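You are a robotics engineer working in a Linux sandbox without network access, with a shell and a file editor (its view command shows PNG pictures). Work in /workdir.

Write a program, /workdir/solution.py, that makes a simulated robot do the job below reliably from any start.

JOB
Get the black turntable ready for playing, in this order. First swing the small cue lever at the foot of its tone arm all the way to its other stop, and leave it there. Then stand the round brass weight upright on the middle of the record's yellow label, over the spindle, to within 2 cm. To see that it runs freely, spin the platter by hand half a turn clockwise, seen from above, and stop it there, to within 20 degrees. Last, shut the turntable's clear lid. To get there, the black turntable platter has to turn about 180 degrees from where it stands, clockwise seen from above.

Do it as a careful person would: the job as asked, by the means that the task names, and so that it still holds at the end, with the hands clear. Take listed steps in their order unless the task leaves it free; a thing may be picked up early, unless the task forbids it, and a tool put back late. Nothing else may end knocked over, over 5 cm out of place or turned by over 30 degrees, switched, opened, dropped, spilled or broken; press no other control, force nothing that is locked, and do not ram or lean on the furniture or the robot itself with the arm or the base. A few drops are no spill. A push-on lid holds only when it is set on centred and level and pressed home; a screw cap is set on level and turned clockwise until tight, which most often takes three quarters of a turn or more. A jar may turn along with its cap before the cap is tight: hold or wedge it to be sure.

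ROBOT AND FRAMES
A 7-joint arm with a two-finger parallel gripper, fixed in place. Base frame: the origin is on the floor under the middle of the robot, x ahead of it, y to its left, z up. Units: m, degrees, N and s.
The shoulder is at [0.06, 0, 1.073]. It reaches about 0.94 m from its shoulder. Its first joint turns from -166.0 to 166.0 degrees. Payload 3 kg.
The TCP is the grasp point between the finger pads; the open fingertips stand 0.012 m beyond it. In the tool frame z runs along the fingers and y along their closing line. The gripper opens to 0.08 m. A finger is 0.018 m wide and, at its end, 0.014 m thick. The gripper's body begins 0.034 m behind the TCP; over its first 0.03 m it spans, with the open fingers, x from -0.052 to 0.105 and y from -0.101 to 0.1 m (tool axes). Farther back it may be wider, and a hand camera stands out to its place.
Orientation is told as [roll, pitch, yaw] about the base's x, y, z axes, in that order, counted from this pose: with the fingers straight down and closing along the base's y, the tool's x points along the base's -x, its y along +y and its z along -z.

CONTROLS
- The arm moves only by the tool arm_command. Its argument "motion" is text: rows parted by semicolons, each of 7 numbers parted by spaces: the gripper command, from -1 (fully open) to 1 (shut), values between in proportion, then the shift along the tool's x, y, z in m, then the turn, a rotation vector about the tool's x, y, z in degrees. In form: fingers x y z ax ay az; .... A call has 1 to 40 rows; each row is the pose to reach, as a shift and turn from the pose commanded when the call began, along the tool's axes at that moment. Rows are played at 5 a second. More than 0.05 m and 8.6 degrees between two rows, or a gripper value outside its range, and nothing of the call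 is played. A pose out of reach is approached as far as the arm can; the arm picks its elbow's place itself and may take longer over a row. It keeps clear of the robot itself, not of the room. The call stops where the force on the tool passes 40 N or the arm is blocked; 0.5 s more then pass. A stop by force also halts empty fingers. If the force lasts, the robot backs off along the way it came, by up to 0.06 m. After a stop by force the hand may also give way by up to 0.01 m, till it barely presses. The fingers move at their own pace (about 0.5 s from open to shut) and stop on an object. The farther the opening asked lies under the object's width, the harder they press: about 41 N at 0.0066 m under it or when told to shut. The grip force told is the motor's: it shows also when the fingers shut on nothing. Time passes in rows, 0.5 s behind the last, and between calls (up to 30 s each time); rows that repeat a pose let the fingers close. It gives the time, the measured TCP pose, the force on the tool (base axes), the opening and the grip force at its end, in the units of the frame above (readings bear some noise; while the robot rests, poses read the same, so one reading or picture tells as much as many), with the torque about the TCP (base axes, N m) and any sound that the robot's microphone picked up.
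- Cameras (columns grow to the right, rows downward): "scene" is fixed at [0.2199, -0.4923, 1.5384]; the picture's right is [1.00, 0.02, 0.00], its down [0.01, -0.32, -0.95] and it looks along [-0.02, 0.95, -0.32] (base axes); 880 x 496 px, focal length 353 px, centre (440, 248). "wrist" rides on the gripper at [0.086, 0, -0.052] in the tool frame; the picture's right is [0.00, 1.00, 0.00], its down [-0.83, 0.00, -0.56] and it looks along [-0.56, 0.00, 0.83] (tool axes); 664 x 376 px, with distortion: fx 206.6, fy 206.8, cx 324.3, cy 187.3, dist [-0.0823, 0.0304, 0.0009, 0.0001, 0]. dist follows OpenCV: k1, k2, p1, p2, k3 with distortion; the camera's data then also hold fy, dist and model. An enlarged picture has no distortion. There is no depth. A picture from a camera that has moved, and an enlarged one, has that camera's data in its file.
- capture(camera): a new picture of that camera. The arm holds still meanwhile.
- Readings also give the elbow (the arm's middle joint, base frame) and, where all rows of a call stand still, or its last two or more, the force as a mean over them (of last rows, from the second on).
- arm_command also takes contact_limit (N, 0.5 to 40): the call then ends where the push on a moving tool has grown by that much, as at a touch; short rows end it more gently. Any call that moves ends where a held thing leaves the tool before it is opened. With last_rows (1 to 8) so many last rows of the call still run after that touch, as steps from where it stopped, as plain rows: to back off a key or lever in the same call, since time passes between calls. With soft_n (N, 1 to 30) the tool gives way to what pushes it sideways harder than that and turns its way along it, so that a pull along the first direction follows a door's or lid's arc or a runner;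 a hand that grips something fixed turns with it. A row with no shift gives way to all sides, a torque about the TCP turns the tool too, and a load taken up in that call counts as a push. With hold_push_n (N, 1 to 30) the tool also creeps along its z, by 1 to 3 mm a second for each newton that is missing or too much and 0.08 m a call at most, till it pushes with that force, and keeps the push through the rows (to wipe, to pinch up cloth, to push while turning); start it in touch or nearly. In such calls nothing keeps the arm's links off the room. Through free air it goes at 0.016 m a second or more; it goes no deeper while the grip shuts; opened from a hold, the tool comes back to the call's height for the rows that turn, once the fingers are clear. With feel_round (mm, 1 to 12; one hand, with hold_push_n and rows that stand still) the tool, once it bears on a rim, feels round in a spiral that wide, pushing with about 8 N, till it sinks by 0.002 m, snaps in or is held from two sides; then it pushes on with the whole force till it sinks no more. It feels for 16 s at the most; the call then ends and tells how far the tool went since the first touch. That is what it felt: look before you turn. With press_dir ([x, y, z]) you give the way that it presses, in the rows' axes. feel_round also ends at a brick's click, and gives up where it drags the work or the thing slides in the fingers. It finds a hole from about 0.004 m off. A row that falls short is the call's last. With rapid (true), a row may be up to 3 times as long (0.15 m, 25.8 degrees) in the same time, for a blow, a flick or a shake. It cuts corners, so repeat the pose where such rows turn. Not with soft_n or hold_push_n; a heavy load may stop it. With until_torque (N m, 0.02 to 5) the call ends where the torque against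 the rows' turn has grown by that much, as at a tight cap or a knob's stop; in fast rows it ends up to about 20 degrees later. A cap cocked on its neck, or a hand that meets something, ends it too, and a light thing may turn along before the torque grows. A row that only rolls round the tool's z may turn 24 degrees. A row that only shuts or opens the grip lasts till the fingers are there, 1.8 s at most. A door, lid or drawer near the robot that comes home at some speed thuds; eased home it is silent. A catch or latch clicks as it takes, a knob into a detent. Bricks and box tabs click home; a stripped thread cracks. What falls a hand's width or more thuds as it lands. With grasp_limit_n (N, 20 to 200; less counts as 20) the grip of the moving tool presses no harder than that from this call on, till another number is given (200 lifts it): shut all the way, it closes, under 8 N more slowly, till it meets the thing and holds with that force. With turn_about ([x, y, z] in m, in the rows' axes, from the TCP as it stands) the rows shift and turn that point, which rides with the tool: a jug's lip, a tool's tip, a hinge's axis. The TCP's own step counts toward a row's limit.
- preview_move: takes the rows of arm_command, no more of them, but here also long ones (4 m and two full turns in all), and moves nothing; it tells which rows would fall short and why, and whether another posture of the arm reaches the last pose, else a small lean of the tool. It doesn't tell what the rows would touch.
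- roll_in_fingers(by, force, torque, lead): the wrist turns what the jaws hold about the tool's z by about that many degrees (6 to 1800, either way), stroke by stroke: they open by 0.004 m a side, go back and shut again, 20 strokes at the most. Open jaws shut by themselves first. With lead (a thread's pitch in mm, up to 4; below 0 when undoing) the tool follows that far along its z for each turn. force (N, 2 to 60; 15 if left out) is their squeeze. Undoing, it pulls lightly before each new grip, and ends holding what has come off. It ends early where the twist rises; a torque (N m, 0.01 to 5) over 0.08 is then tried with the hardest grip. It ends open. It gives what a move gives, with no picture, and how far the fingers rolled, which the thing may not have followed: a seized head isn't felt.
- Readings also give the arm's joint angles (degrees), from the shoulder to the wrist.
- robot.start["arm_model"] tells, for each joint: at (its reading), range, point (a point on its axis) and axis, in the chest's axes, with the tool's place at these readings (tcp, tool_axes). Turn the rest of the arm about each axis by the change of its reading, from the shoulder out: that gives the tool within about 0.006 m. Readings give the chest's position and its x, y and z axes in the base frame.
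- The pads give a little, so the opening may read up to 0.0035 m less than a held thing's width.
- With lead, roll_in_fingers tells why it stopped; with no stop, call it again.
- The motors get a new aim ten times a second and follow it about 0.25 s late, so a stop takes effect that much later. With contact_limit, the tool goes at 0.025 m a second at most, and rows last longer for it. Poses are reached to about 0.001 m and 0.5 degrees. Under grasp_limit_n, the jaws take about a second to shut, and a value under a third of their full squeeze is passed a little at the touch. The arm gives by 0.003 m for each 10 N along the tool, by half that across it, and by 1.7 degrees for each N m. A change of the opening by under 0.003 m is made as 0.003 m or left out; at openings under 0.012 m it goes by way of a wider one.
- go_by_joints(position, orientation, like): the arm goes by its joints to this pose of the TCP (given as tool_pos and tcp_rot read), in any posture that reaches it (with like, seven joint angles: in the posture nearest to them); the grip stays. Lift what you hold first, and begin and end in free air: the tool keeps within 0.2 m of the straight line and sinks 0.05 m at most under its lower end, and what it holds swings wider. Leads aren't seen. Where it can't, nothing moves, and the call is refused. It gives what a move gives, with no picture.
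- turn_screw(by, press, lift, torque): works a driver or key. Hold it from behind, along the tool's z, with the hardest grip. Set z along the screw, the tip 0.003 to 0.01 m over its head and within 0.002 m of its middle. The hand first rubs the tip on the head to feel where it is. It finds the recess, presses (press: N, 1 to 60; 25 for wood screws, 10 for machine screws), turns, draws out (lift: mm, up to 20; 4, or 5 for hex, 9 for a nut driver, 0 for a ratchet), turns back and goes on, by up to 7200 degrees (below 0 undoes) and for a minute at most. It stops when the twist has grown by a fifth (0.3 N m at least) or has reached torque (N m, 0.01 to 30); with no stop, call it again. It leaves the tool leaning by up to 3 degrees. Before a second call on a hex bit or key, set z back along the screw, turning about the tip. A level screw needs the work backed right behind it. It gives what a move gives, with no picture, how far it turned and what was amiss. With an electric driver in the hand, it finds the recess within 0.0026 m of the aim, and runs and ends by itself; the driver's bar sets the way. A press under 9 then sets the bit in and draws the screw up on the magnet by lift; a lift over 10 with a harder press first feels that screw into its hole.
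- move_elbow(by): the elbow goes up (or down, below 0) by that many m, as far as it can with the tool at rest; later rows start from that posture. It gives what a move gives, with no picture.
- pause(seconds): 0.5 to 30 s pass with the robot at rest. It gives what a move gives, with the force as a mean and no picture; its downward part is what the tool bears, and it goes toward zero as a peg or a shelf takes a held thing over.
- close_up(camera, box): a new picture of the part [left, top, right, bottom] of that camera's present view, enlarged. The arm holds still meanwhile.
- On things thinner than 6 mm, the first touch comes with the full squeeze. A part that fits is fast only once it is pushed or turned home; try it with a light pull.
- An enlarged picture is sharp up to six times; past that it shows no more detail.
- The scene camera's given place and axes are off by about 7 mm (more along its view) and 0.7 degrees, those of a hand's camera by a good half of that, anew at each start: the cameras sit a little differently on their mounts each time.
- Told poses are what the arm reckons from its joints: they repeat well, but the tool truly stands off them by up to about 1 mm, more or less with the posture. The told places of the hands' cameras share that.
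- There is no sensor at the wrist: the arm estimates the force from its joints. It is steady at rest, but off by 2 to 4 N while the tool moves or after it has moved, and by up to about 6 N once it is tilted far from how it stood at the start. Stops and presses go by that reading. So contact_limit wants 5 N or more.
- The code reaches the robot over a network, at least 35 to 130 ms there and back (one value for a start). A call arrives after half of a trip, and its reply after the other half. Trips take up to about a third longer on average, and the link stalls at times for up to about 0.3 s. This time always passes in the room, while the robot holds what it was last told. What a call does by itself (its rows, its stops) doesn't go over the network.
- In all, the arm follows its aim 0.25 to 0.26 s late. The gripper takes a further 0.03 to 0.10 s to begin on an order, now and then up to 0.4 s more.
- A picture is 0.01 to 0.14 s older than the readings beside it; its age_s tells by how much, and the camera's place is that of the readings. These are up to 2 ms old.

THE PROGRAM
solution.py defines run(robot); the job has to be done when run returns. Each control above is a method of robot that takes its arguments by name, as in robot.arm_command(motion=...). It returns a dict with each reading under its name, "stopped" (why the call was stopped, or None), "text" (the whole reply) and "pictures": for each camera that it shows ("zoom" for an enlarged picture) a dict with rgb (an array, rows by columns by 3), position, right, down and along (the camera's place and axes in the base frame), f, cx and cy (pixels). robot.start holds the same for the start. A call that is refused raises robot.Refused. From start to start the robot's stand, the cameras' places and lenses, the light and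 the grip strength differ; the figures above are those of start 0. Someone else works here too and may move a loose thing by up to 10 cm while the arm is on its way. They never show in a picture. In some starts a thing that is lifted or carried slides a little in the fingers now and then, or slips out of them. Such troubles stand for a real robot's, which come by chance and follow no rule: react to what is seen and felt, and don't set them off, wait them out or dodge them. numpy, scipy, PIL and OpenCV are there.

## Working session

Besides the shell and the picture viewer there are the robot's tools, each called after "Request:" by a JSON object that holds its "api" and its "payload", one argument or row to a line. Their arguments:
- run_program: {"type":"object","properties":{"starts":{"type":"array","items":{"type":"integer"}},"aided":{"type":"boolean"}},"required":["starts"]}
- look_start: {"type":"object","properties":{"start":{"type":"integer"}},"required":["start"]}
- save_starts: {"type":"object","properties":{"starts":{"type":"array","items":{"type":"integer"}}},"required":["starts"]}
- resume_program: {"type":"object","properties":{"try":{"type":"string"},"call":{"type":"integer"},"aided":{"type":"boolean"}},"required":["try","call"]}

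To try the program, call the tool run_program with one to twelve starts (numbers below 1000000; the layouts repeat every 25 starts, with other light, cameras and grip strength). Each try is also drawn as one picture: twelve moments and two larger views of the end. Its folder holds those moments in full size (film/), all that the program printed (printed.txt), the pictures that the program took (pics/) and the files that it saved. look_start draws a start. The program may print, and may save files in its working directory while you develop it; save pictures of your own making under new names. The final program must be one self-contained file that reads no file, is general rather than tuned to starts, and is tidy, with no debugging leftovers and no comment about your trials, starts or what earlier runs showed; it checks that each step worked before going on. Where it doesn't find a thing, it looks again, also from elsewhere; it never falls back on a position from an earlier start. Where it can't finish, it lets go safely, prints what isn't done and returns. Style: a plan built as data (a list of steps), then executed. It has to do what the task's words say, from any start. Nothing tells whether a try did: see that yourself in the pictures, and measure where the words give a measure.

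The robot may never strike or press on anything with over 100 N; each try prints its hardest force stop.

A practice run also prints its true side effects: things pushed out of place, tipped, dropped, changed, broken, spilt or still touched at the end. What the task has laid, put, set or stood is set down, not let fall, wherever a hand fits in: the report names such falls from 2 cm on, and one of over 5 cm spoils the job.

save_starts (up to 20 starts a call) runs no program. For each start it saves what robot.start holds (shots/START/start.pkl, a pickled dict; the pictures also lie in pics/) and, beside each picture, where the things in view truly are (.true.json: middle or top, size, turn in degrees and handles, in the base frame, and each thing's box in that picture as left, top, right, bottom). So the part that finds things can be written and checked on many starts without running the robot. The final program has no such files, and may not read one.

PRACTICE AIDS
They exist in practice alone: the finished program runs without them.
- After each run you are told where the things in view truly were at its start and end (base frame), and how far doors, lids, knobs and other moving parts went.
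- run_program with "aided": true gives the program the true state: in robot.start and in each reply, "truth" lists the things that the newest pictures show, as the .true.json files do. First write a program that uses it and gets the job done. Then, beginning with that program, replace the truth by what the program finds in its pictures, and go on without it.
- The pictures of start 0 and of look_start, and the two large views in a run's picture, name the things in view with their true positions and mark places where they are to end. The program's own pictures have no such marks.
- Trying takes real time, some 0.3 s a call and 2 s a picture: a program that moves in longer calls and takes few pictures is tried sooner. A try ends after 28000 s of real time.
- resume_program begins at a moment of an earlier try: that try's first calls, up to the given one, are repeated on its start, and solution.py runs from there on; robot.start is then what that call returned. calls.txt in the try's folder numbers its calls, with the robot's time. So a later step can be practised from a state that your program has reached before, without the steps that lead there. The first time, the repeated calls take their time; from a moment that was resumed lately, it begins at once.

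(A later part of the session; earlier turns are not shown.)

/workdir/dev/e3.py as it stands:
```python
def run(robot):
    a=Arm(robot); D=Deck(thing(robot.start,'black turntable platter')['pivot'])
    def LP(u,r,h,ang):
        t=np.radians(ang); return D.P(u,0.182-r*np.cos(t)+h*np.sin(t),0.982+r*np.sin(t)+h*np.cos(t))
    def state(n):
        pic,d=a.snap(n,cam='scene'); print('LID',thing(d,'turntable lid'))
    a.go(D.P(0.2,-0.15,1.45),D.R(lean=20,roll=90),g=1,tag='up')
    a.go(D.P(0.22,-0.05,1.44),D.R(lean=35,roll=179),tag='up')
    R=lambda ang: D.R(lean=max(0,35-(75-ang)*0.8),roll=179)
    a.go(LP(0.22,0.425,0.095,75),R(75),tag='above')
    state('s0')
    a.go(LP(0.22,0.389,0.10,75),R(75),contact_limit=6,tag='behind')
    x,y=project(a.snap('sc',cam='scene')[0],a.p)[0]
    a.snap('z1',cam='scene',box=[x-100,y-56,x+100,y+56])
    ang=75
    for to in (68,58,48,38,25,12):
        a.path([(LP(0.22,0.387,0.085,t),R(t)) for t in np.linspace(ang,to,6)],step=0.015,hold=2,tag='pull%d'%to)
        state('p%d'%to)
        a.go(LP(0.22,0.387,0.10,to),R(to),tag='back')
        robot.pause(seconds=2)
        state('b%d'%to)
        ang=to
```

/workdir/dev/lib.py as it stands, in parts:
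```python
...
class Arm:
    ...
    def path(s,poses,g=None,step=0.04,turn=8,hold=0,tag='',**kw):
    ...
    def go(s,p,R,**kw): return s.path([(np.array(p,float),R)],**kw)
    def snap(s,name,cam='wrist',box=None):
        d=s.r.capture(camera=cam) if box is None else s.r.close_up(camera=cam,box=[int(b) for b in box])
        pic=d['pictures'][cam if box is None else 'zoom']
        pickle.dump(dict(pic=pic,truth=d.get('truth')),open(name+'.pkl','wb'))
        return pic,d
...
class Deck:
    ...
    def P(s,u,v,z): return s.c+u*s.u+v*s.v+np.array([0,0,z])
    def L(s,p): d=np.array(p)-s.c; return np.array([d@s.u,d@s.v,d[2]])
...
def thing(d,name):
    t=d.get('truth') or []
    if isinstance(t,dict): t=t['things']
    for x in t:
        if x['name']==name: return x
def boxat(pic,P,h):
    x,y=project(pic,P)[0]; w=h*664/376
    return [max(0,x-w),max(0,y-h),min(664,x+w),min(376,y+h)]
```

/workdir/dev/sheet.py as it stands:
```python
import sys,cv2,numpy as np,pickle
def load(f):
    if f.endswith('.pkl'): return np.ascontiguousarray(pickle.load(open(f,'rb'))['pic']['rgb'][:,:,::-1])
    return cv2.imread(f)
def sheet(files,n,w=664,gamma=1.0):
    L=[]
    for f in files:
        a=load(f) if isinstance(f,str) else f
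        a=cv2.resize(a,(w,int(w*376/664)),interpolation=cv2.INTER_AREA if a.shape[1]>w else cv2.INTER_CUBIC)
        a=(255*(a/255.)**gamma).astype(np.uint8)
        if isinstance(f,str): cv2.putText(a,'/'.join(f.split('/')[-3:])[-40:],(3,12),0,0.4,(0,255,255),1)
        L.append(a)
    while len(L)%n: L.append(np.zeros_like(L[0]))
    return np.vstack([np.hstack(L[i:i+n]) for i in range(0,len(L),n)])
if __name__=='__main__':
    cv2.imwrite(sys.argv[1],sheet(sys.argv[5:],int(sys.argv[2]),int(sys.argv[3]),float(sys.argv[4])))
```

```bash
cd /workdir/runs/006_start0; sed -e "s/^LID.*'now'/LID/" -e 's/{"joints.*//' printed.txt | cut -c1-220; python3 ../../dev/sheet.py ../../pics/a.png 2 700 0.7 z1.pkl p58.pkl p38.pkl b12.pkl
```

```text
up t 4.0 p [0.2369, 0.3852, 1.4498] [-20.1, 0.3, 135.4] F [0.9, -0.5, 1.0] M [0.04, 0.07, -0.02] w 0.0 20.4 q [66.6, -23.5, 1.8, 91.4, -7.3, 93.6, -68.7] stop None 
up t 7.2 p [0.3237, 0.4399, 1.4399] [-1.0, 34.9, -136.4] F [-1.1, -1.6, 1.3] M [0.13, -0.21, -0.03] w 0.0 20.9 q [79.0, -20.8, -12.1, 97.4, -17.2, 70.3, -156.4] stop None 
above t 9.4 p [0.4742, 0.5912, 1.4174] [-0.7, 34.9, -136.8] F [-1.7, -1.2, 0.6] M [-0.05, -0.15, 0.05] w 0.0 20.1 q [68.4, 23.3, -19.0, 48.2, 2.5, 74.9, -170.1] stop None 
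LID: 75.0, 'shut_open': [0.0, 75.0]}
behind t 11.6 p [0.4828, 0.6019, 1.3831] [-0.7, 35.0, -136.3] F [-0.9, -0.2, 0.0] M [-0.11, -0.02, 0.16] w 0.0 20.8 q [68.9, 21.6, -18.3, 56.5, 1.6, 68.2, -170.2] stop None 
pull68 t 14.2 p [0.44, 0.5589, 1.3726] [-0.4, 29.7, -135.8] F [0.1, 0.6, -0.1] M [-0.04, -0.13, -0.04] w 0.0 20.6 q [72.3, 9.2, -17.3, 72.9, -2.9, 69.1, -168.0] stop None {'mean force': [0.61, 1.0, -0.02], "joints allow 
LID: 70.2, 'shut_open': [0.0, 75.0]}
back t 15.2 p [0.4489, 0.567, 1.3787] [-0.9, 29.4, -136.1] F [-1.3, -0.8, 0.3] M [0.01, -0.14, 0.04] w 0.0 20.5 q [71.0, 13.0, -17.3, 66.6, -0.7, 71.8, -169.1] stop None 
LID: 70.2, 'shut_open': [0.0, 75.0]}
pull58 t 20.2 p [0.3927, 0.5121, 1.3555] [-0.1, 21.4, -136.1] F [0.0, 0.7, 2.0] M [-0.06, -0.06, 0.22] w 0.0 20.9 q [73.6, 0.2, -15.1, 82.8, -5.3, 76.2, -165.1] stop None {'mean force': [0.0, 0.89, 2.04], "joints allow a
LID: 59.9, 'shut_open': [0.0, 75.0]}
back t 21.2 p [0.4013, 0.5203, 1.3633] [-0.5, 21.0, -136.2] F [-1.2, -1.0, -0.6] M [0.09, -0.21, 0.13] w 0.0 20.4 q [72.8, 3.6, -15.5, 77.5, -3.5, 78.6, -166.3] stop None 
LID: 59.9, 'shut_open': [0.0, 75.0]}
pull48 t 26.7 p [0.3474, 0.4662, 1.3261] [-0.2, 13.5, -136.2] F [-1.0, 0.1, -1.2] M [0.06, -0.24, -0.01] w 0.0 20.6 q [79.8, -8.3, -18.2, 93.6, -6.5, 81.4, -162.1] stop None {'mean force': [-0.19, 0.19, -0.79], "joints a
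LID: 49.2, 'shut_open': [0.0, 75.0]}
back t 27.6 p [0.3555, 0.4743, 1.3361] [-0.2, 13.4, -136.2] F [-2.1, -0.2, 0.2] M [-0.02, -0.14, 0.09] w 0.0 20.4 q [79.4, -5.5, -18.7, 89.1, -5.4, 83.2, -163.2] stop None 
LID: 49.2, 'shut_open': [0.0, 75.0]}
pull38 t 32.7 p [0.3079, 0.4268, 1.287] [-0.2, 5.6, -135.7] F [-0.9, 0.7, 0.6] M [0.05, -0.15, 0.02] w 0.0 20.7 q [79.5, -14.8, -16.1, 103.7, -5.7, 85.2, -160.3] stop None {'mean force': [-0.52, 0.93, 0.91], "joints allo
LID: 39.2, 'shut_open': [0.0, 75.0]}
back t 33.7 p [0.3138, 0.4339, 1.2994] [0.1, 5.4, -136.1] F [-2.4, 0.6, -0.2] M [0.0, -0.28, 0.01] w 0.0 20.8 q [79.3, -12.4, -16.3, 99.4, -5.3, 87.4, -160.6] stop None 
LID: 39.2, 'shut_open': [0.0, 75.0]}
pull25 t 39.9 p [0.2643, 0.3815, 1.2226] [-0.2, -0.1, -135.8] F [0.0, 0.0, 0.5] M [-0.03, -0.06, 0.11] w 0.0 21.3 q [78.7, -23.6, -13.7, 120.0, -5.3, 83.0, -157.5] stop None {'mean force': [0.09, 0.19, 0.53], "joints all
LID: 26.5, 'shut_open': [0.0, 75.0]}
back t 40.9 p [0.2674, 0.387, 1.2362] [-0.2, -0.1, -135.8] F [0.0, -0.8, 0.0] M [0.08, -0.01, -0.03] w 0.0 20.7 q [78.7, -22.2, -13.7, 116.8, -4.9, 84.9, -157.8] stop None 
LID: 26.5, 'shut_open': [0.0, 75.0]}
pull12 t 47.0 p [0.232, 0.3499, 1.1456] [0.1, 0.3, -136.3] F [0.2, 1.0, -0.7] M [-0.16, 0.04, 0.05] w 0.0 20.8 q [79.0, -31.5, -12.6, 137.7, -7.1, 73.1, -153.5] stop None {'mean force': [0.18, 1.07, -0.58], "joints allow
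LID: 13.6, 'shut_open': [0.0, 75.0]}
back t 48.0 p [0.2329, 0.3528, 1.16] [0.1, -0.2, -135.9] F [-0.7, -0.2, -1.4] M [-0.05, 0.01, 0.06] w 0.0 20.8 q [79.2, -30.9, -12.6, 135.0, -6.7, 75.5, -154.1] stop None 
LID: 13.6, 'shut_open': [0.0, 75.0]}
```

View /workdir/pics/a.png

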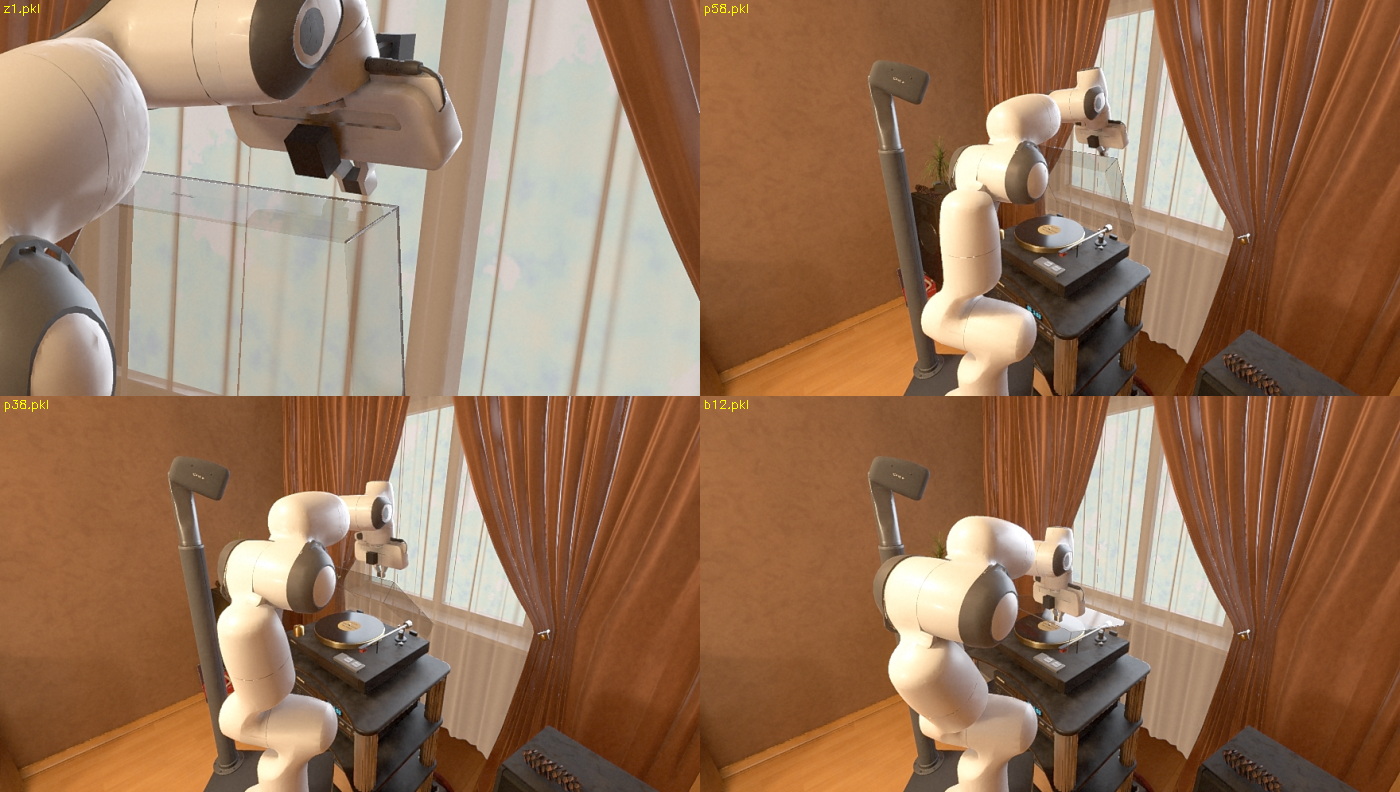

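```bash
cd /workdir
cat > dev/e4.py <<'E'
def run(robot):
    a=Arm(robot); D=Deck(thing(robot.start,'black turntable platter')['pivot'])
    th=42
    R=Rot.from_rotvec(D.v*np.radians(th)).as_matrix()@D.R()
    print(D.L(D.c+R[:,2]),D.L(D.c+R[:,1]))
    A=np.array([0,-0.04,0.012])   # lower pad's tip, tool frame
    tcp=lambda u,v,z: D.P(u,v,z)-R@A
    def state(n,zoom=True):
        pic,d=a.snap(n); print('LEV',thing(d,'black turntable cue lever'))
        if zoom: a.snap(n+'z',box=boxat(pic,D.P(0.229,0.05,0.99),50))
    a.go(D.P(0.22,-0.12,1.35),D.R(),tag='up')
    a.go(tcp(0.30,0.03,1.08),R,tag='near')
    a.go(tcp(0.255,0.03,1.0),R,tag='near')
    state('s0')
    a.go(tcp(0.247,0.03,0.965),R,contact_limit=6,step=0.004,tag='deck')
    tip=D.L(a.p+a.R@A); print('tip',tip)
    state('s1')
    z=tip[2]+0.003
    a.go(tcp(0.247,0.03,z),R,tag='raise')
    a.go(tcp(0.226,0.03,z),R,contact_limit=8,step=0.004,tag='in')
    state('s2')
    def C(ph):
        t=np.radians(ph); r=0.031; d=0.005
        return tcp(0.226,0.068-r*np.cos(t)-d*np.sin(t)-0.009,0.980+r*np.sin(t)-d*np.cos(t)-0.003)
    p0=10
    for ph in (20,35,50,60,68,76):
        a.path([(C(x),R) for x in np.linspace(p0,ph,4)[1:]],contact_limit=10,hold=2,tag='lift%d'%ph); p0=ph
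        print('tip',D.L(a.p+a.R@A))
        state('l%d'%ph,ph in (35,60,76))
        if a.last['stopped']: break
    a.go(a.p-0.012*D.v,R,tag='off')
    a.go(a.p-0.05*R[:,2],R,tag='off')
    robot.pause(seconds=2)
    state('end')
E
cat dev/lib.py dev/e4.py > solution.py
```

```text
(no output)
```

Request:
{"api": "run_program", "payload": {
  "starts": [0],
  "aided": true
}}

```text
start 0: the program ran to its end; ended at 27 s after 32 calls; force stops 0; side effects: none; picture: runs/007_start0/film.png
truly, at the start (base frame, m): brass weight middle [-0.015, 0.602, 0.986], turned -45.0 degrees; middle of the black turntable's record top [0.202, 0.632, 0.996], turned -45.0 degrees; black turntable platter middle [0.202, 0.632, 0.981], turned to -0.0 degrees (shut 0.0, open 360.0); turntable lid middle [0.361, 0.72, 1.188], turned to 75.0 degrees (shut 0.0, open 75.0)
truly, at the end (base frame, m): black turntable cue lever middle [0.404, 0.508, 1.003], turned to 50.0 degrees (shut 0.0, open 50.0); brass weight middle [-0.015, 0.602, 0.986], turned -45.0 degrees; middle of the black turntable's record top [0.202, 0.632, 0.996], turned -45.0 degrees; black turntable platter middle [0.202, 0.632, 0.981], turned to -0.0 degrees (shut 0.0, open 360.0); turntable lid middle [0.361, 0.72, 1.188], turned to 75.0 degrees (shut 0.0, open 75.0); black turntable arm tube middle [0.411, 0.558, 1.023], turned to 0.2 degrees (shut 0.0, open 14.0); black turntable tonearm middle [0.416, 0.564, 1.016], turned to 0.0 degrees (shut 0.0, open 51.0); black turntable start key middle [0.231, 0.356, 0.98], slid to -0.0 (shut 0.0, open 0.002); black turntable speed key middle [0.202, 0.385, 0.98], slid to -0.0 (shut 0.0, open 0.002); black turntable middle [0.228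, 0.588, 0.952], turned -45.0 degrees; record middle [0.202, 0.632, 0.995], turned -45.0 degrees; disc player middle [0.23, 0.583, 0.698], turned -45.0 degrees
truly, parts that move: black turntable platter turns from 0 (shut) to 360 (open) degrees: -0 at the start, -0 to -0 on the way, -0 at the end; turntable lid turns from 0 (shut) to 75 (open) degrees: 75 at the start, 75 to 75 on the way, 75 at the end; black turntable start key slides from 0 (shut) to 2 (open) mm: -0 at the start, -0 to -0 on the way, -0 at the end; black turntable speed key slides from 0 (shut) to 2 (open) mm: -0 at the start, -0 to -0 on the way, -0 at the end; black turntable arm tube turns from 0 (shut) to 14 (open) degrees: -0.1 at the start, -0.1 to 0.2 on the way, 0.2 at the end; black turntable tonearm turns from 0 (shut) to 51 (open) degrees: -0 at the start, -0 to -0 on the way, 0 at the end; black turntable cue lever turns from 0 (shut) to 50 (open) degrees: -0 at the start, -0 to 50 on the way, 50 at the end; disc tray slides from 0 (shut) to 150 (open) mm: 0 at the start, 0 to 0 on the way, 0 at the end
-1.6, -1.1] M [0.07, 0.13, 0.04] w 0.0801 0.1 q [44.6, 11.5, 4.0, 113.6, 48.2, 61.9, -22.7] stop None {'mean force': [-0.25, -1.72, -1.25], "joints allow a turn about the tool's z of": [140.0, -190.0], 'heard': 'click'}
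tip [0.22556354 0.03926421 1.00087928]
LEV {'name': 'black turntable cue lever', 'centre': [0.404, 0.508, 1.003], 'handles': [[0.401, 0.505, 1.01]], 'moves': 'turns', 'axis': [-0.71, 0.71, 0.0], 'pivot': [0.413, 0.518, 0.98], 'now': 50.0, 'shut_open': [0.0, 50.0]}
lift68 t 20.8 p [0.3751, 0.5157, 1.0368] [42.2, 0.6, 44.9] F [-4.3, -8.2, -4.8] M [-0.13, 0.33, -0.14] w 0.0801 0.7 q [44.4, 12.0, 4.0, 112.9, 47.9, 62.9, -22.1] stop None {'mean force': [-4.05, -7.7, -4.93], "joints allow a turn about the tool's z of": [140.0, -190.0]}
tip [0.22620755 0.03975156 1.00104348]
LEV {'name': 'black turntable cue lever', 'centre': [0.404, 0.508, 1.003], 'handles': [[0.401, 0.505, 1.01]], 'moves': 'turns', 'axis': [-0.71, 0.71, 0.0], 'pivot': [0.413, 0.518, 0.98], 'now': 50.0, 'shut_open': [0.0, 50.0]}
lift76 t 22.0 p [0.376, 0.516, 1.0365] [42.0, 1.2, 44.6] F [-0.5, -1.0, -0.4] M [-0.04, -0.03, 0.05] w 0.0801 0.0 q [44.4, 12.2, 4.0, 112.5, 47.5, 63.1, -21.3] stop stopped in row 2: the force on the tool changed by as much as was asked; the commanded pose now lies on the row's line, as far along as the tool got {"joints allow a turn about the tool's z of": [140.0, -190.0], 'stopped in row 2': "the force on the tool changed by as much as was asked; the commanded pose now lies on the row's line, as far along as the tool got"}
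tip [0.22675145 0.04011346 1.00082486]
LEV {'name': 'black turntable cue lever', 'centre': [0.404, 0.508, 1.003], 'handles': [[0.401, 0.505, 1.01]], 'moves': 'turns', 'axis': [-0.71, 0.71, 0.0], 'pivot': [0.413, 0.518, 0.98], 'now': 50.0, 'shut_open': [0.0, 50.0]}
off t 23.1 p [0.3676, 0.5074, 1.0365] [42.0, -0.4, 45.3] F [-0.2, 0.7, -0.7] M [-0.08, 0.1, 0.14] w 0.0801 0.1 q [44.3, 9.9, 4.3, 115.7, 48.3, 61.7, -23.7] stop None {"joints allow a turn about the tool's z of": [140.0, -180.0]}
off t 24.2 p [0.3913, 0.4842, 1.0728] [42.0, 0.2, 45.0] F [0.8, 0.4, -0.9] M [0.04, -0.03, 0.29] w 0.0801 0.1 q [41.9, 7.6, 2.6, 113.2, 45.8, 68.0, -21.9] stop None {"joints allow a turn about the tool's z of": [140.0, -180.0]}
LEV {'name': 'black turntable cue lever', 'centre': [0.404, 0.508, 1.003], 'handles': [[0.401, 0.505, 1.01]], 'moves': 'turns', 'axis': [-0.71, 0.71, 0.0], 'pivot': [0.413, 0.518, 0.98], 'now': 50.0, 'shut_open': [0.0, 50.0]}
```

```bash
cd /workdir/runs/007_start0; sed -e "s/^LEV.*'now'/LEV/" -e 's/, "joints allow[^]]*]//' -e 's/"joints allow[^]]*]//' -e 's/ q \[[^]]*\]//' printed.txt | cut -c1-240; python3 ../../dev/sheet.py ../../pics/a.png 2 700 0.7 s0z.pkl s1z.pkl s2z.pkl l35z.pkl l60z.pkl endz.pkl
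```

```text
[-6.69130606e-01 -3.84589518e-17 -7.43144825e-01] [-7.43144825e-01 -2.03254415e-16  6.69130606e-01]
up t 2.0 p [0.2725, 0.3915, 1.3499] [0.1, 0.1, 44.8] F [-0.3, 1.1, -0.3] M [0.0, -0.07, 0.06] w 0.0801 0.0 stop None {}
near t 4.4 p [0.4211, 0.4569, 1.1163] [41.8, 0.0, 45.3] F [1.2, -0.4, 0.5] M [-0.07, -0.03, 0.13] w 0.0801 0.1 stop None {}
near t 5.7 p [0.3878, 0.4893, 1.0357] [41.9, 0.0, 44.9] F [0.6, -0.2, 0.2] M [-0.21, 0.08, 0.16] w 0.0801 0.1 stop None {}
LEV: -0.0, 'shut_open': [0.0, 50.0]}
deck t 8.2 p [0.3845, 0.4922, 1.0118] [42.1, -0.2, 45.0] F [0.0, -0.7, 1.1] M [0.01, 0.0, 0.11] w 0.0799 0.0 stop stopped in row 8: the force on the tool changed by as much as was asked; the commanded pose now lies on the row's line, as far
tip [0.24953443 0.03031815 0.97607944]
LEV: -0.0, 'shut_open': [0.0, 50.0]}
raise t 9.4 p [0.3827, 0.4931, 1.015] [41.8, 0.1, 44.9] F [0.9, -0.2, 0.1] M [-0.04, 0.12, 0.2] w 0.0801 0.1 stop None {}
in t 11.3 p [0.3686, 0.5078, 1.0143] [42.0, -0.2, 44.7] F [4.6, -7.0, 0.3] M [-0.23, 0.03, 0.12] w 0.0801 0.1 stop None {}
LEV: 5.3, 'shut_open': [0.0, 50.0]}
lift20 t 13.2 p [0.365, 0.5088, 1.0185] [42.4, 0.2, 45.3] F [1.3, -0.8, -0.8] M [0.04, 0.24, 0.18] w 0.0801 0.1 stop None {'mean force': [1.5, -0.92, -0.76]}
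tip [0.22382091 0.02813006 0.98266666]
LEV: 17.1, 'shut_open': [0.0, 50.0]}
lift35 t 15.1 p [0.3682, 0.5091, 1.0265] [42.1, -0.2, 45.3] F [0.6, -0.5, 0.7] M [-0.02, 0.05, 0.11] w 0.0801 0.1 stop None {'mean force': [0.76, -0.59, 0.66]}
tip [0.22605754 0.03085569 0.99077944]
LEV: 28.0, 'shut_open': [0.0, 50.0]}
lift50 t 17.0 p [0.371, 0.5121, 1.0335] [41.7, 0.2, 44.8] F [0.8, 0.5, -0.5] M [-0.01, 0.09, 0.13] w 0.0801 0.1 stop None {'mean force': [0.79, 0.49, -0.47]}
tip [0.22616535 0.0345184  0.99793134]
LEV: 40.9, 'shut_open': [0.0, 50.0]}
lift60 t 18.8 p [0.374, 0.5156, 1.0366] [42.1, -0.1, 44.7] F [-0.1, -1.6, -1.1] M [0.07, 0.13, 0.04] w 0.0801 0.1 stop None {'mean force': [-0.25, -1.72, -1.25], 'heard': 'click'}
tip [0.22556354 0.03926421 1.00087928]
LEV: 50.0, 'shut_open': [0.0, 50.0]}
lift68 t 20.8 p [0.3751, 0.5157, 1.0368] [42.2, 0.6, 44.9] F [-4.3, -8.2, -4.8] M [-0.13, 0.33, -0.14] w 0.0801 0.7 stop None {'mean force': [-4.05, -7.7, -4.93]}
tip [0.22620755 0.03975156 1.00104348]
LEV: 50.0, 'shut_open': [0.0, 50.0]}
lift76 t 22.0 p [0.376, 0.516, 1.0365] [42.0, 1.2, 44.6] F [-0.5, -1.0, -0.4] M [-0.04, -0.03, 0.05] w 0.0801 0.0 stop stopped in row 2: the force on the tool changed by as much as was asked; the commanded pose now lies on the row's line, a
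tip [0.22675145 0.04011346 1.00082486]
LEV: 50.0, 'shut_open': [0.0, 50.0]}
off t 23.1 p [0.3676, 0.5074, 1.0365] [42.0, -0.4, 45.3] F [-0.2, 0.7, -0.7] M [-0.08, 0.1, 0.14] w 0.0801 0.1 stop None {}
off t 24.2 p [0.3913, 0.4842, 1.0728] [42.0, 0.2, 45.0] F [0.8, 0.4, -0.9] M [0.04, -0.03, 0.29] w 0.0801 0.1 stop None {}
LEV: 50.0, 'shut_open': [0.0, 50.0]}
```

View /workdir/pics/a.png

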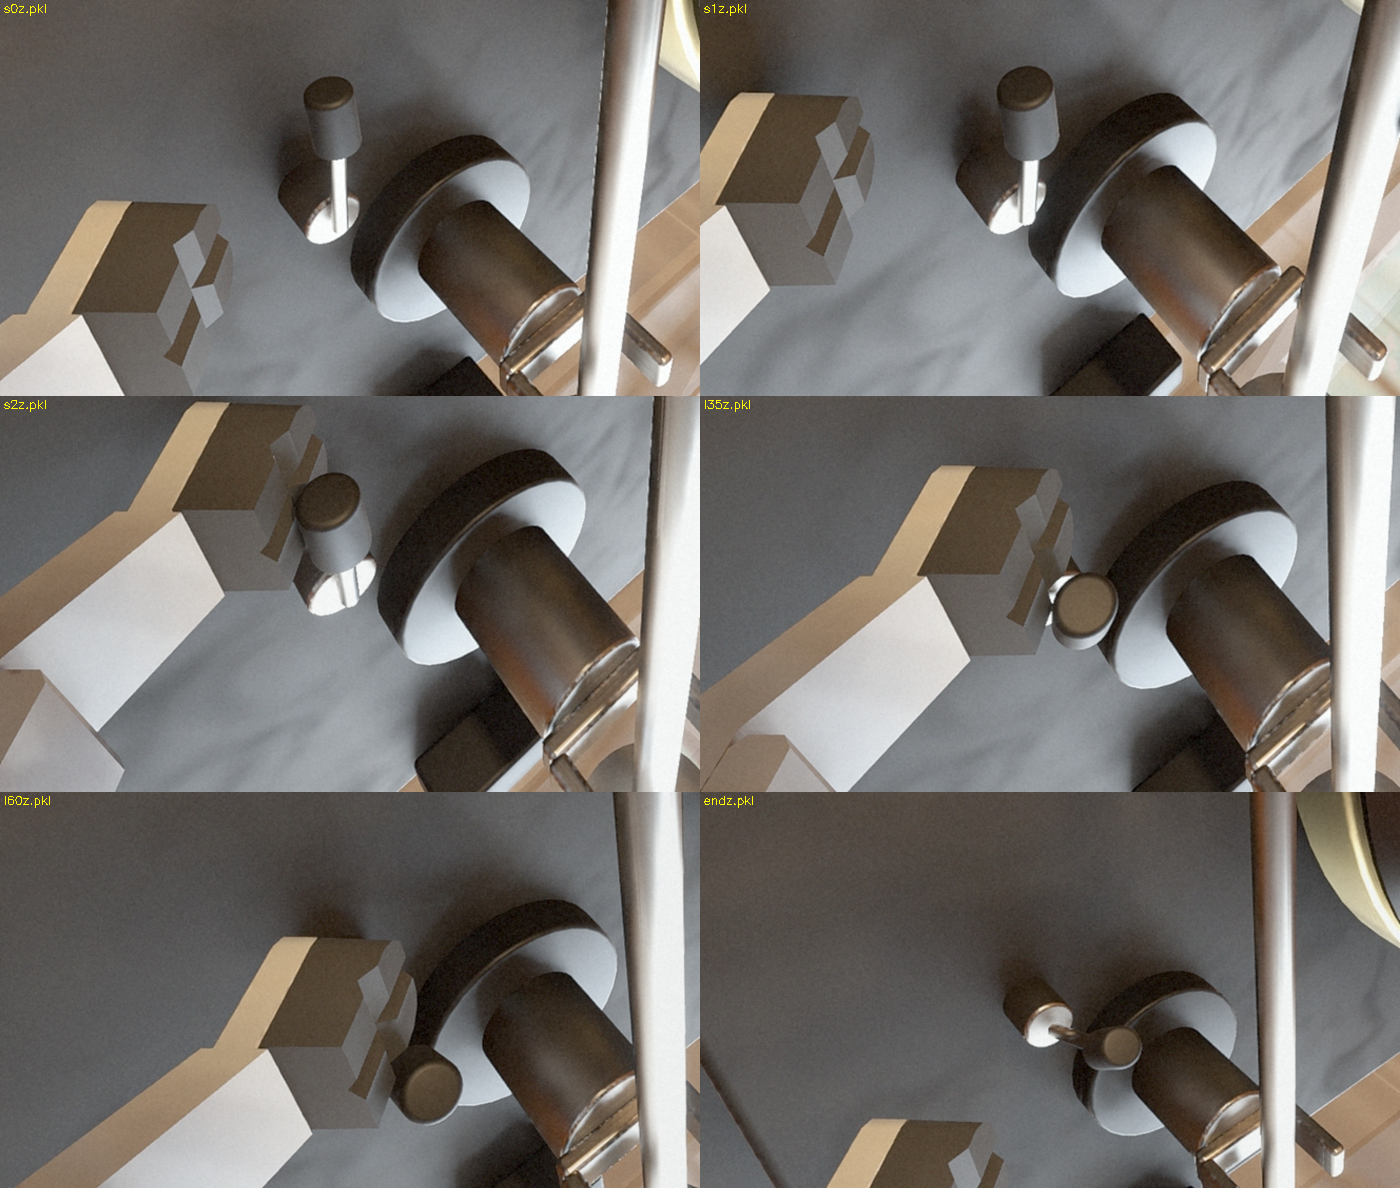

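```bash
cd /workdir
cat > dev/e5.py <<'E'
def run(robot):
    a=Arm(robot); D=Deck(thing(robot.start,'black turntable platter')['pivot'])
    R=D.R()
    def state(n,P=None,h=50):
        pic,d=a.snap(n); 
        for k in ('brass weight','record','black turntable platter'):
            t=thing(d,k); print('  T',k,t and {x:t[x] for x in t if x in ('centre','yaw','tilt','now','foot_top_z')})
        if P is not None: a.snap(n+'z',box=boxat(pic,P,h))
    a.go(D.P(0.0,-0.17,1.3),R,tag='up')
    W=D.L(thing(robot.start,'brass weight')['centre'])
    a.go(D.P(W[0],W[1],1.06),R,hold=2,tag='over')
    a.go(D.P(W[0],W[1],0.987),R,contact_limit=8,hold=2,tag='down')
    a.go(D.P(W[0],W[1],0.987),R,g=1,hold=4,tag='grip')
    a.go(D.P(W[0],W[1],1.04),R,step=0.015,hold=3,tag='lift')
    state('held',a.p)
    a.go(D.P(0.008,0,1.04),R,step=0.02,hold=3,tag='carry')
    state('carry',a.p)
    a.go(D.P(0.008,0,1.012),R,contact_limit=6,step=0.004,tag='set off centre')
    state('off',a.p)
    a.go(D.P(0.008,0,1.04),R,tag='up')
    a.go(D.P(0.0,0,1.04),R,hold=2,tag='centre')
    a.go(D.P(0.0,0,1.012),R,contact_limit=6,step=0.004,tag='set')
    state('set',a.p)
    a.go(a.p,R,g=-1,hold=3,tag='open')
    a.go(D.P(0.0,-0.02,1.09),R,tag='up')
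    state('placed',D.P(0,0,1.0))
    pol=lambda r,ps,z: D.P(r*np.cos(np.radians(ps)),r*np.sin(np.radians(ps)),z)
    Rp=lambda ps: D.R(yaw=ps+90)
    a.go(pol(0.175,-75,1.08),Rp(-75),g=1,tag='rim')
    a.go(pol(0.175,-75,0.985),Rp(-75),contact_limit=6,tag='rim')
    a.go(pol(0.15,-75,0.985),Rp(-75),contact_limit=6,step=0.003,tag='touch')
    r=np.hypot(*D.L(a.p)[:2]); print('r',r)
    state('touch',a.p)
    a.path([(pol(r,-75,0.985),Rp(-75))]*5,hold_push_n=6,press_dir=[-1,0,0],tag='press')
    r=np.hypot(*D.L(a.p)[:2]); print('r',r)
    a.path([(pol(r,ps,0.985),Rp(ps)) for ps in np.linspace(-75,-165,31)[1:]],hold=3,hold_push_n=6,press_dir=[-1,0,0],tag='spin')
    print('r',np.hypot(*D.L(a.p)[:2]),D.L(a.p))
    state('spun')
    a.go(pol(0.175,-165,0.985),Rp(-165),step=0.004,tag='off')
    state('spun2')
    robot.pause(seconds=5)
    state('spun3')
E
cat dev/lib.py dev/e5.py > solution.py
cat > dev/pr.sh <<'E'
sed -e 's/, "joints allow[^]]*]//' -e 's/"joints allow[^]]*]//' -e 's/ q \[[^]]*\]//' -e 's/the force on the tool changed by as much.*/TOUCH/' $1/printed.txt | cut -c1-${2:-260}
E
```

```text
(no output)
```

Request:
{"api": "run_program", "payload": {
  "starts": [0],
  "aided": true
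}}

```text
start 0: the program ran to its end; ended at 53 s after 34 calls; force stops 0; side effects: none; picture: runs/008_start0/film.png
truly, at the start (base frame, m): brass weight middle [-0.015, 0.602, 0.986], turned -45.0 degrees; middle of the black turntable's record top [0.202, 0.632, 0.996], turned -45.0 degrees; black turntable platter middle [0.202, 0.632, 0.981], turned to -0.0 degrees (shut 0.0, open 360.0); turntable lid middle [0.361, 0.72, 1.188], turned to 75.0 degrees (shut 0.0, open 75.0)
truly, at the end (base frame, m): brass weight middle [0.202, 0.633, 1.016], turned -136.0 degrees; middle of the black turntable's record top [0.202, 0.632, 0.996], turned -137.0 degrees; black turntable platter middle [0.202, 0.632, 0.981], turned to 92.2 degrees (shut 0.0, open 360.0); turntable lid middle [0.361, 0.72, 1.188], turned to 75.0 degrees (shut 0.0, open 75.0); stylus box lid middle [-0.055, 0.704, 0.916], turned to -0.0 degrees (shut 0.0, open 105.0); stylus box middle [-0.054, 0.705, 0.899], turned -45.0 degrees; record middle [0.202, 0.632, 0.995], turned -137.0 degrees; black turntable middle [0.228, 0.588, 0.952], turned -45.0 degrees; disc tray middle [0.082, 0.613, 0.726], slid to 0.0 (shut 0.0, open 0.15); disc player middle [0.23, 0.583, 0.698], turned -45.0 degrees; black turntable speed key middle [0.202, 0.385, 0.98], slid to -0.0 (shut 0.0, open 0.002); black turntable arm tube middle [0.411, 0.558, 1.022], turned to -0.1 degrees (shut 0.0, open 14.0); black turntable tonearm middle [0.416, 0.564, 1.016], turned to 0.0 degrees (shut 0.0, open 51.0); black turntable start key middle [0.231, 0.356, 0.98], slid to -0.0 (shut 0.0, open 0.002)
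truly, parts that move: black turntable platter turns from 0 (shut) to 360 (open) degrees: -0 at the start, -0 to 92.6 on the way, 92.2 at the end; turntable lid turns from 0 (shut) to 75 (open) degrees: 75 at the start, 75 to 75 on the way, 75 at the end; black turntable speed key slides from 0 (shut) to 2 (open) mm: -0 at the start, -0 to -0 on the way, -0 at the end; black turntable start key slides from 0 (shut) to 2 (open) mm: -0 at the start, -0 to -0 on the way, -0 at the end; black turntable arm tube turns from 0 (shut) to 14 (open) degrees: -0.1 at the start, -0.1 to -0.1 on the way, -0.1 at the end; black turntable tonearm turns from 0 (shut) to 51 (open) degrees: -0 at the start, -0 to -0 on the way, 0 at the end; stylus box lid turns from 0 (shut) to 105 (open) degrees: -0 at the start, -0 to -0 on the way, -0 at the end; disc tray slides from 0 (shut) to 150 (open) mm: 0 at the start, 0 to 0 on the way, 0 at the end
 p [0.1213, 0.4924, 0.9857] [-0.1, 0.1, 59.8] F [-2.3, -1.3, 1.0] M [0.14, -0.25, 0.05] w 0.0 32.1 q [47.9, -2.7, 34.9, 134.8, 2.1, 47.6, 21.5] stop stopped in row 7: the force on the tool changed by as much as was asked; the commanded pose now lies on the row's line, as far along as the tool got {"joints allow a turn about the tool's z of": [90.0, -230.0], 'stopped in row 7': "the force on the tool changed by as much as was asked; the commanded pose now lies on the row's line, as far along as the tool got"}
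r 0.16124717051781096
  T brass weight {'centre': [0.202, 0.632, 1.016], 'yaw': -45.0, 'tilt': 0, 'foot_top_z': [0.996, 1.036]}
  T record {'centre': [0.202, 0.632, 0.995], 'yaw': -46.0, 'tilt': 0, 'foot_top_z': [0.994, 0.996]}
  T black turntable platter {'centre': [0.202, 0.632, 0.981], 'now': 1.0}
press t 37.7 p [0.1217, 0.4922, 0.9853] [0.2, -0.3, 60.4] F [-4.2, -3.7, 3.2] M [0.14, -0.25, 0.11] w 0.0 31.6 q [47.9, -3.0, 34.8, 135.3, 2.5, 46.8, 20.6] stop None {'mean force': [-4.73, -4.74, 3.32], "joints allow a turn about the tool's z of": [120.0, -230.0]}
r 0.1612207492849478
spin t 44.9 p [0.0651, 0.7165, 0.9854] [0.2, -0.2, -29.7] F [-4.7, 2.4, 2.9] M [-0.05, -0.18, -0.01] w 0.0 31.6 q [88.9, 34.5, 1.0, 81.5, -0.9, 63.9, 119.9] stop None {'mean force': [-5.31, 2.67, 2.94], "joints allow a turn about the tool's z of": [0.0, -350.0]}
r 0.16087840128494568 [-0.15655344 -0.0370524   0.9854    ]
  T brass weight {'centre': [0.202, 0.633, 1.016], 'yaw': -137.0, 'tilt': 0, 'foot_top_z': [0.996, 1.036]}
  T record {'centre': [0.202, 0.632, 0.995], 'yaw': -138.0, 'tilt': 0, 'foot_top_z': [0.994, 0.996]}
  T black turntable platter {'centre': [0.202, 0.632, 0.981], 'now': 92.6}
off t 46.6 p [0.0532, 0.7185, 0.9832] [-0.1, 0.0, -30.4] F [0.2, 0.1, -1.6] M [-0.11, 0.03, -0.01] w 0.0 32.1 q [94.2, 35.2, -4.8, 80.8, 3.1, 64.3, 119.2] stop None {"joints allow a turn about the tool's z of": [0.0, -350.0]}
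  T brass weight {'centre': [0.202, 0.633, 1.016], 'yaw': -136.0, 'tilt': 0, 'foot_top_z': [0.996, 1.036]}
  T record {'centre': [0.202, 0.632, 0.995], 'yaw': -137.0, 'tilt': 0, 'foot_top_z': [0.994, 0.996]}
  T black turntable platter {'centre': [0.202, 0.632, 0.981], 'now': 92.2}
  T brass weight {'centre': [0.202, 0.633, 1.016], 'yaw': -136.0, 'tilt': 0, 'foot_top_z': [0.996, 1.036]}
  T record {'centre': [0.202, 0.632, 0.995], 'yaw': -137.0, 'tilt': 0, 'foot_top_z': [0.994, 0.996]}
  T black turntable platter {'centre': [0.202, 0.632, 0.981], 'now': 92.2}
```

```bash
cd /workdir; sh dev/pr.sh runs/008_start0 200 | grep -v "T record" | head -36; cd runs/008_start0; python3 ../../dev/sheet.py ../../pics/a.png 3 560 0.7 held.pkl carryz.pkl offz.pkl setz.pkl placedz.pkl touch.pkl touchz.pkl spun.pkl spun3.pkl
```

```text
up t 3.1 p [0.0816, 0.5118, 1.299] [0.0, -0.2, 45.0] F [0.9, -0.5, 0.1] M [0.1, 0.05, 0.04] w 0.0801 0.0 stop None {}
over t 5.6 p [-0.0153, 0.6015, 1.0611] [-0.1, 0.0, 45.0] F [-0.7, -0.8, 0.2] M [0.05, -0.07, 0.11] w 0.0801 0.0 stop None {'mean force': [-0.58, -0.49, 0.11]}
down t 9.6 p [-0.0157, 0.6016, 0.9872] [-0.1, 0.0, 45.0] F [-1.4, -1.2, 0.9] M [0.16, -0.18, 0.06] w 0.0801 0.2 stop None {'mean force': [-1.51, -1.24, 0.79]}
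grip t 11.3 p [-0.0145, 0.6025, 0.9871] [0.3, 0.3, 45.0] F [-1.8, -0.5, 2.6] M [0.11, -0.15, 0.08] w 0.043 41.1 stop None {'mean force': [-1.31, -1.99, 2.92]}
lift t 13.3 p [-0.0149, 0.6018, 1.0393] [0.0, -0.1, 45.0] F [-0.1, -1.0, -5.0] M [0.12, 0.04, -0.02] w 0.043 40.9 stop None {'mean force': [-0.1, -1.18, -4.76]}
  T brass weight {'centre': [-0.015, 0.602, 1.038], 'yaw': -45.0, 'tilt': 0, 'foot_top_z': [1.018, 1.058]}
  T black turntable platter {'centre': [0.202, 0.632, 0.981], 'now': 0.0}
carry t 17.3 p [0.2074, 0.626, 1.0402] [-0.1, -0.1, 45.0] F [-0.6, 0.2, -4.8] M [0.03, -0.04, -0.01] w 0.043 40.9 stop None {'mean force': [-0.39, 0.24, -4.79]}
  T brass weight {'centre': [0.207, 0.626, 1.039], 'yaw': -45.0, 'tilt': 0, 'foot_top_z': [1.019, 1.059]}
  T black turntable platter {'centre': [0.202, 0.632, 0.981], 'now': 0.0}
set off centre t 19.4 p [0.2077, 0.6263, 1.0271] [0.0, -0.1, 45.0] F [-0.6, -1.3, -3.2] M [0.09, -0.06, 0.11] w 0.043 41.3 stop stopped in row 6: TOUCH
  T brass weight {'centre': [0.207, 0.626, 1.026], 'yaw': -45.0, 'tilt': 0, 'foot_top_z': [1.006, 1.046]}
  T black turntable platter {'centre': [0.202, 0.632, 0.981], 'now': 0.0}
up t 20.5 p [0.2078, 0.6264, 1.0394] [-0.1, 0.0, 45.0] F [-0.2, -0.3, -4.6] M [0.02, -0.01, 0.17] w 0.043 41.1 stop None {}
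centre t 21.7 p [0.2019, 0.6326, 1.0402] [0.0, -0.1, 45.0] F [-0.1, -0.6, -4.6] M [0.11, -0.04, 0.1] w 0.043 41.2 stop None {'mean force': [-0.11, -0.59, -4.71]}
set t 24.2 p [0.202, 0.6323, 1.0173] [0.0, -0.1, 45.0] F [-0.1, -0.2, -2.5] M [-0.05, -0.03, 0.1] w 0.043 41.2 stop stopped in row 8: TOUCH
  T brass weight {'centre': [0.202, 0.632, 1.016], 'yaw': -45.0, 'tilt': 0, 'foot_top_z': [0.996, 1.036]}
  T black turntable platter {'centre': [0.202, 0.632, 0.981], 'now': 1.0}
open t 26.0 p [0.2021, 0.6323, 1.0174] [0.3, 0.3, 45.0] F [0.1, -0.4, -0.1] M [-0.04, 0.0, 0.07] w 0.0801 0.1 stop None {'mean force': [-0.47, -0.47, 0.21]}
up t 27.0 p [0.1873, 0.6177, 1.0897] [-0.1, 0.1, 45.0] F [0.3, 0.4, -1.9] M [-0.08, 0.02, 0.01] w 0.0801 0.1 stop None {}
  T brass weight {'centre': [0.202, 0.632, 1.016], 'yaw': -45.0, 'tilt': 0, 'foot_top_z': [0.996, 1.036]}
  T black turntable platter {'centre': [0.202, 0.632, 0.981], 'now': 1.0}
rim t 29.2 p [0.114, 0.4802, 1.0802] [0.0, 0.1, 59.9] F [-0.9, 0.2, 1.1] M [0.01, -0.04, 0.02] w 0.0 32.2 stop None {}
rim t 33.7 p [0.1152, 0.4807, 0.9849] [-0.1, 0.1, 59.8] F [-2.2, -0.1, 1.1] M [0.13, -0.4, 0.09] w 0.0 31.5 stop None {}
touch t 35.7 p [0.1213, 0.4924, 0.9857] [-0.1, 0.1, 59.8] F [-2.3, -1.3, 1.0] M [0.14, -0.25, 0.05] w 0.0 32.1 stop stopped in row 7: TOUCH
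r 0.16124717051781096
  T brass weight {'centre': [0.202, 0.632, 1.016], 'yaw': -45.0, 'tilt': 0, 'foot_top_z': [0.996, 1.036]}
  T black turntable platter {'centre': [0.202, 0.632, 0.981], 'now': 1.0}
press t 37.7 p [0.1217, 0.4922, 0.9853] [0.2, -0.3, 60.4] F [-4.2, -3.7, 3.2] M [0.14, -0.25, 0.11] w 0.0 31.6 stop None {'mean force': [-4.73, -4.74, 3.32]}
r 0.1612207492849478
spin t 44.9 p [0.0651, 0.7165, 0.9854] [0.2, -0.2, -29.7] F [-4.7, 2.4, 2.9] M [-0.05, -0.18, -0.01] w 0.0 31.6 stop None {'mean force': [-5.31, 2.67, 2.94]}
r 0.16087840128494568 [-0.15655344 -0.0370524   0.9854    ]
  T brass weight {'centre': [0.202, 0.633, 1.016], 'yaw': -137.0, 'tilt': 0, 'foot_top_z': [0.996, 1.036]}
  T black turntable platter {'centre': [0.202, 0.632, 0.981], 'now': 92.6}
off t 46.6 p [0.0532, 0.7185, 0.9832] [-0.1, 0.0, -30.4] F [0.2, 0.1, -1.6] M [-0.11, 0.03, -0.01] w 0.0 32.1 stop None {}
  T brass weight {'centre': [0.202, 0.633, 1.016], 'yaw': -136.0, 'tilt': 0, 'foot_top_z': [0.996, 1.036]}
```

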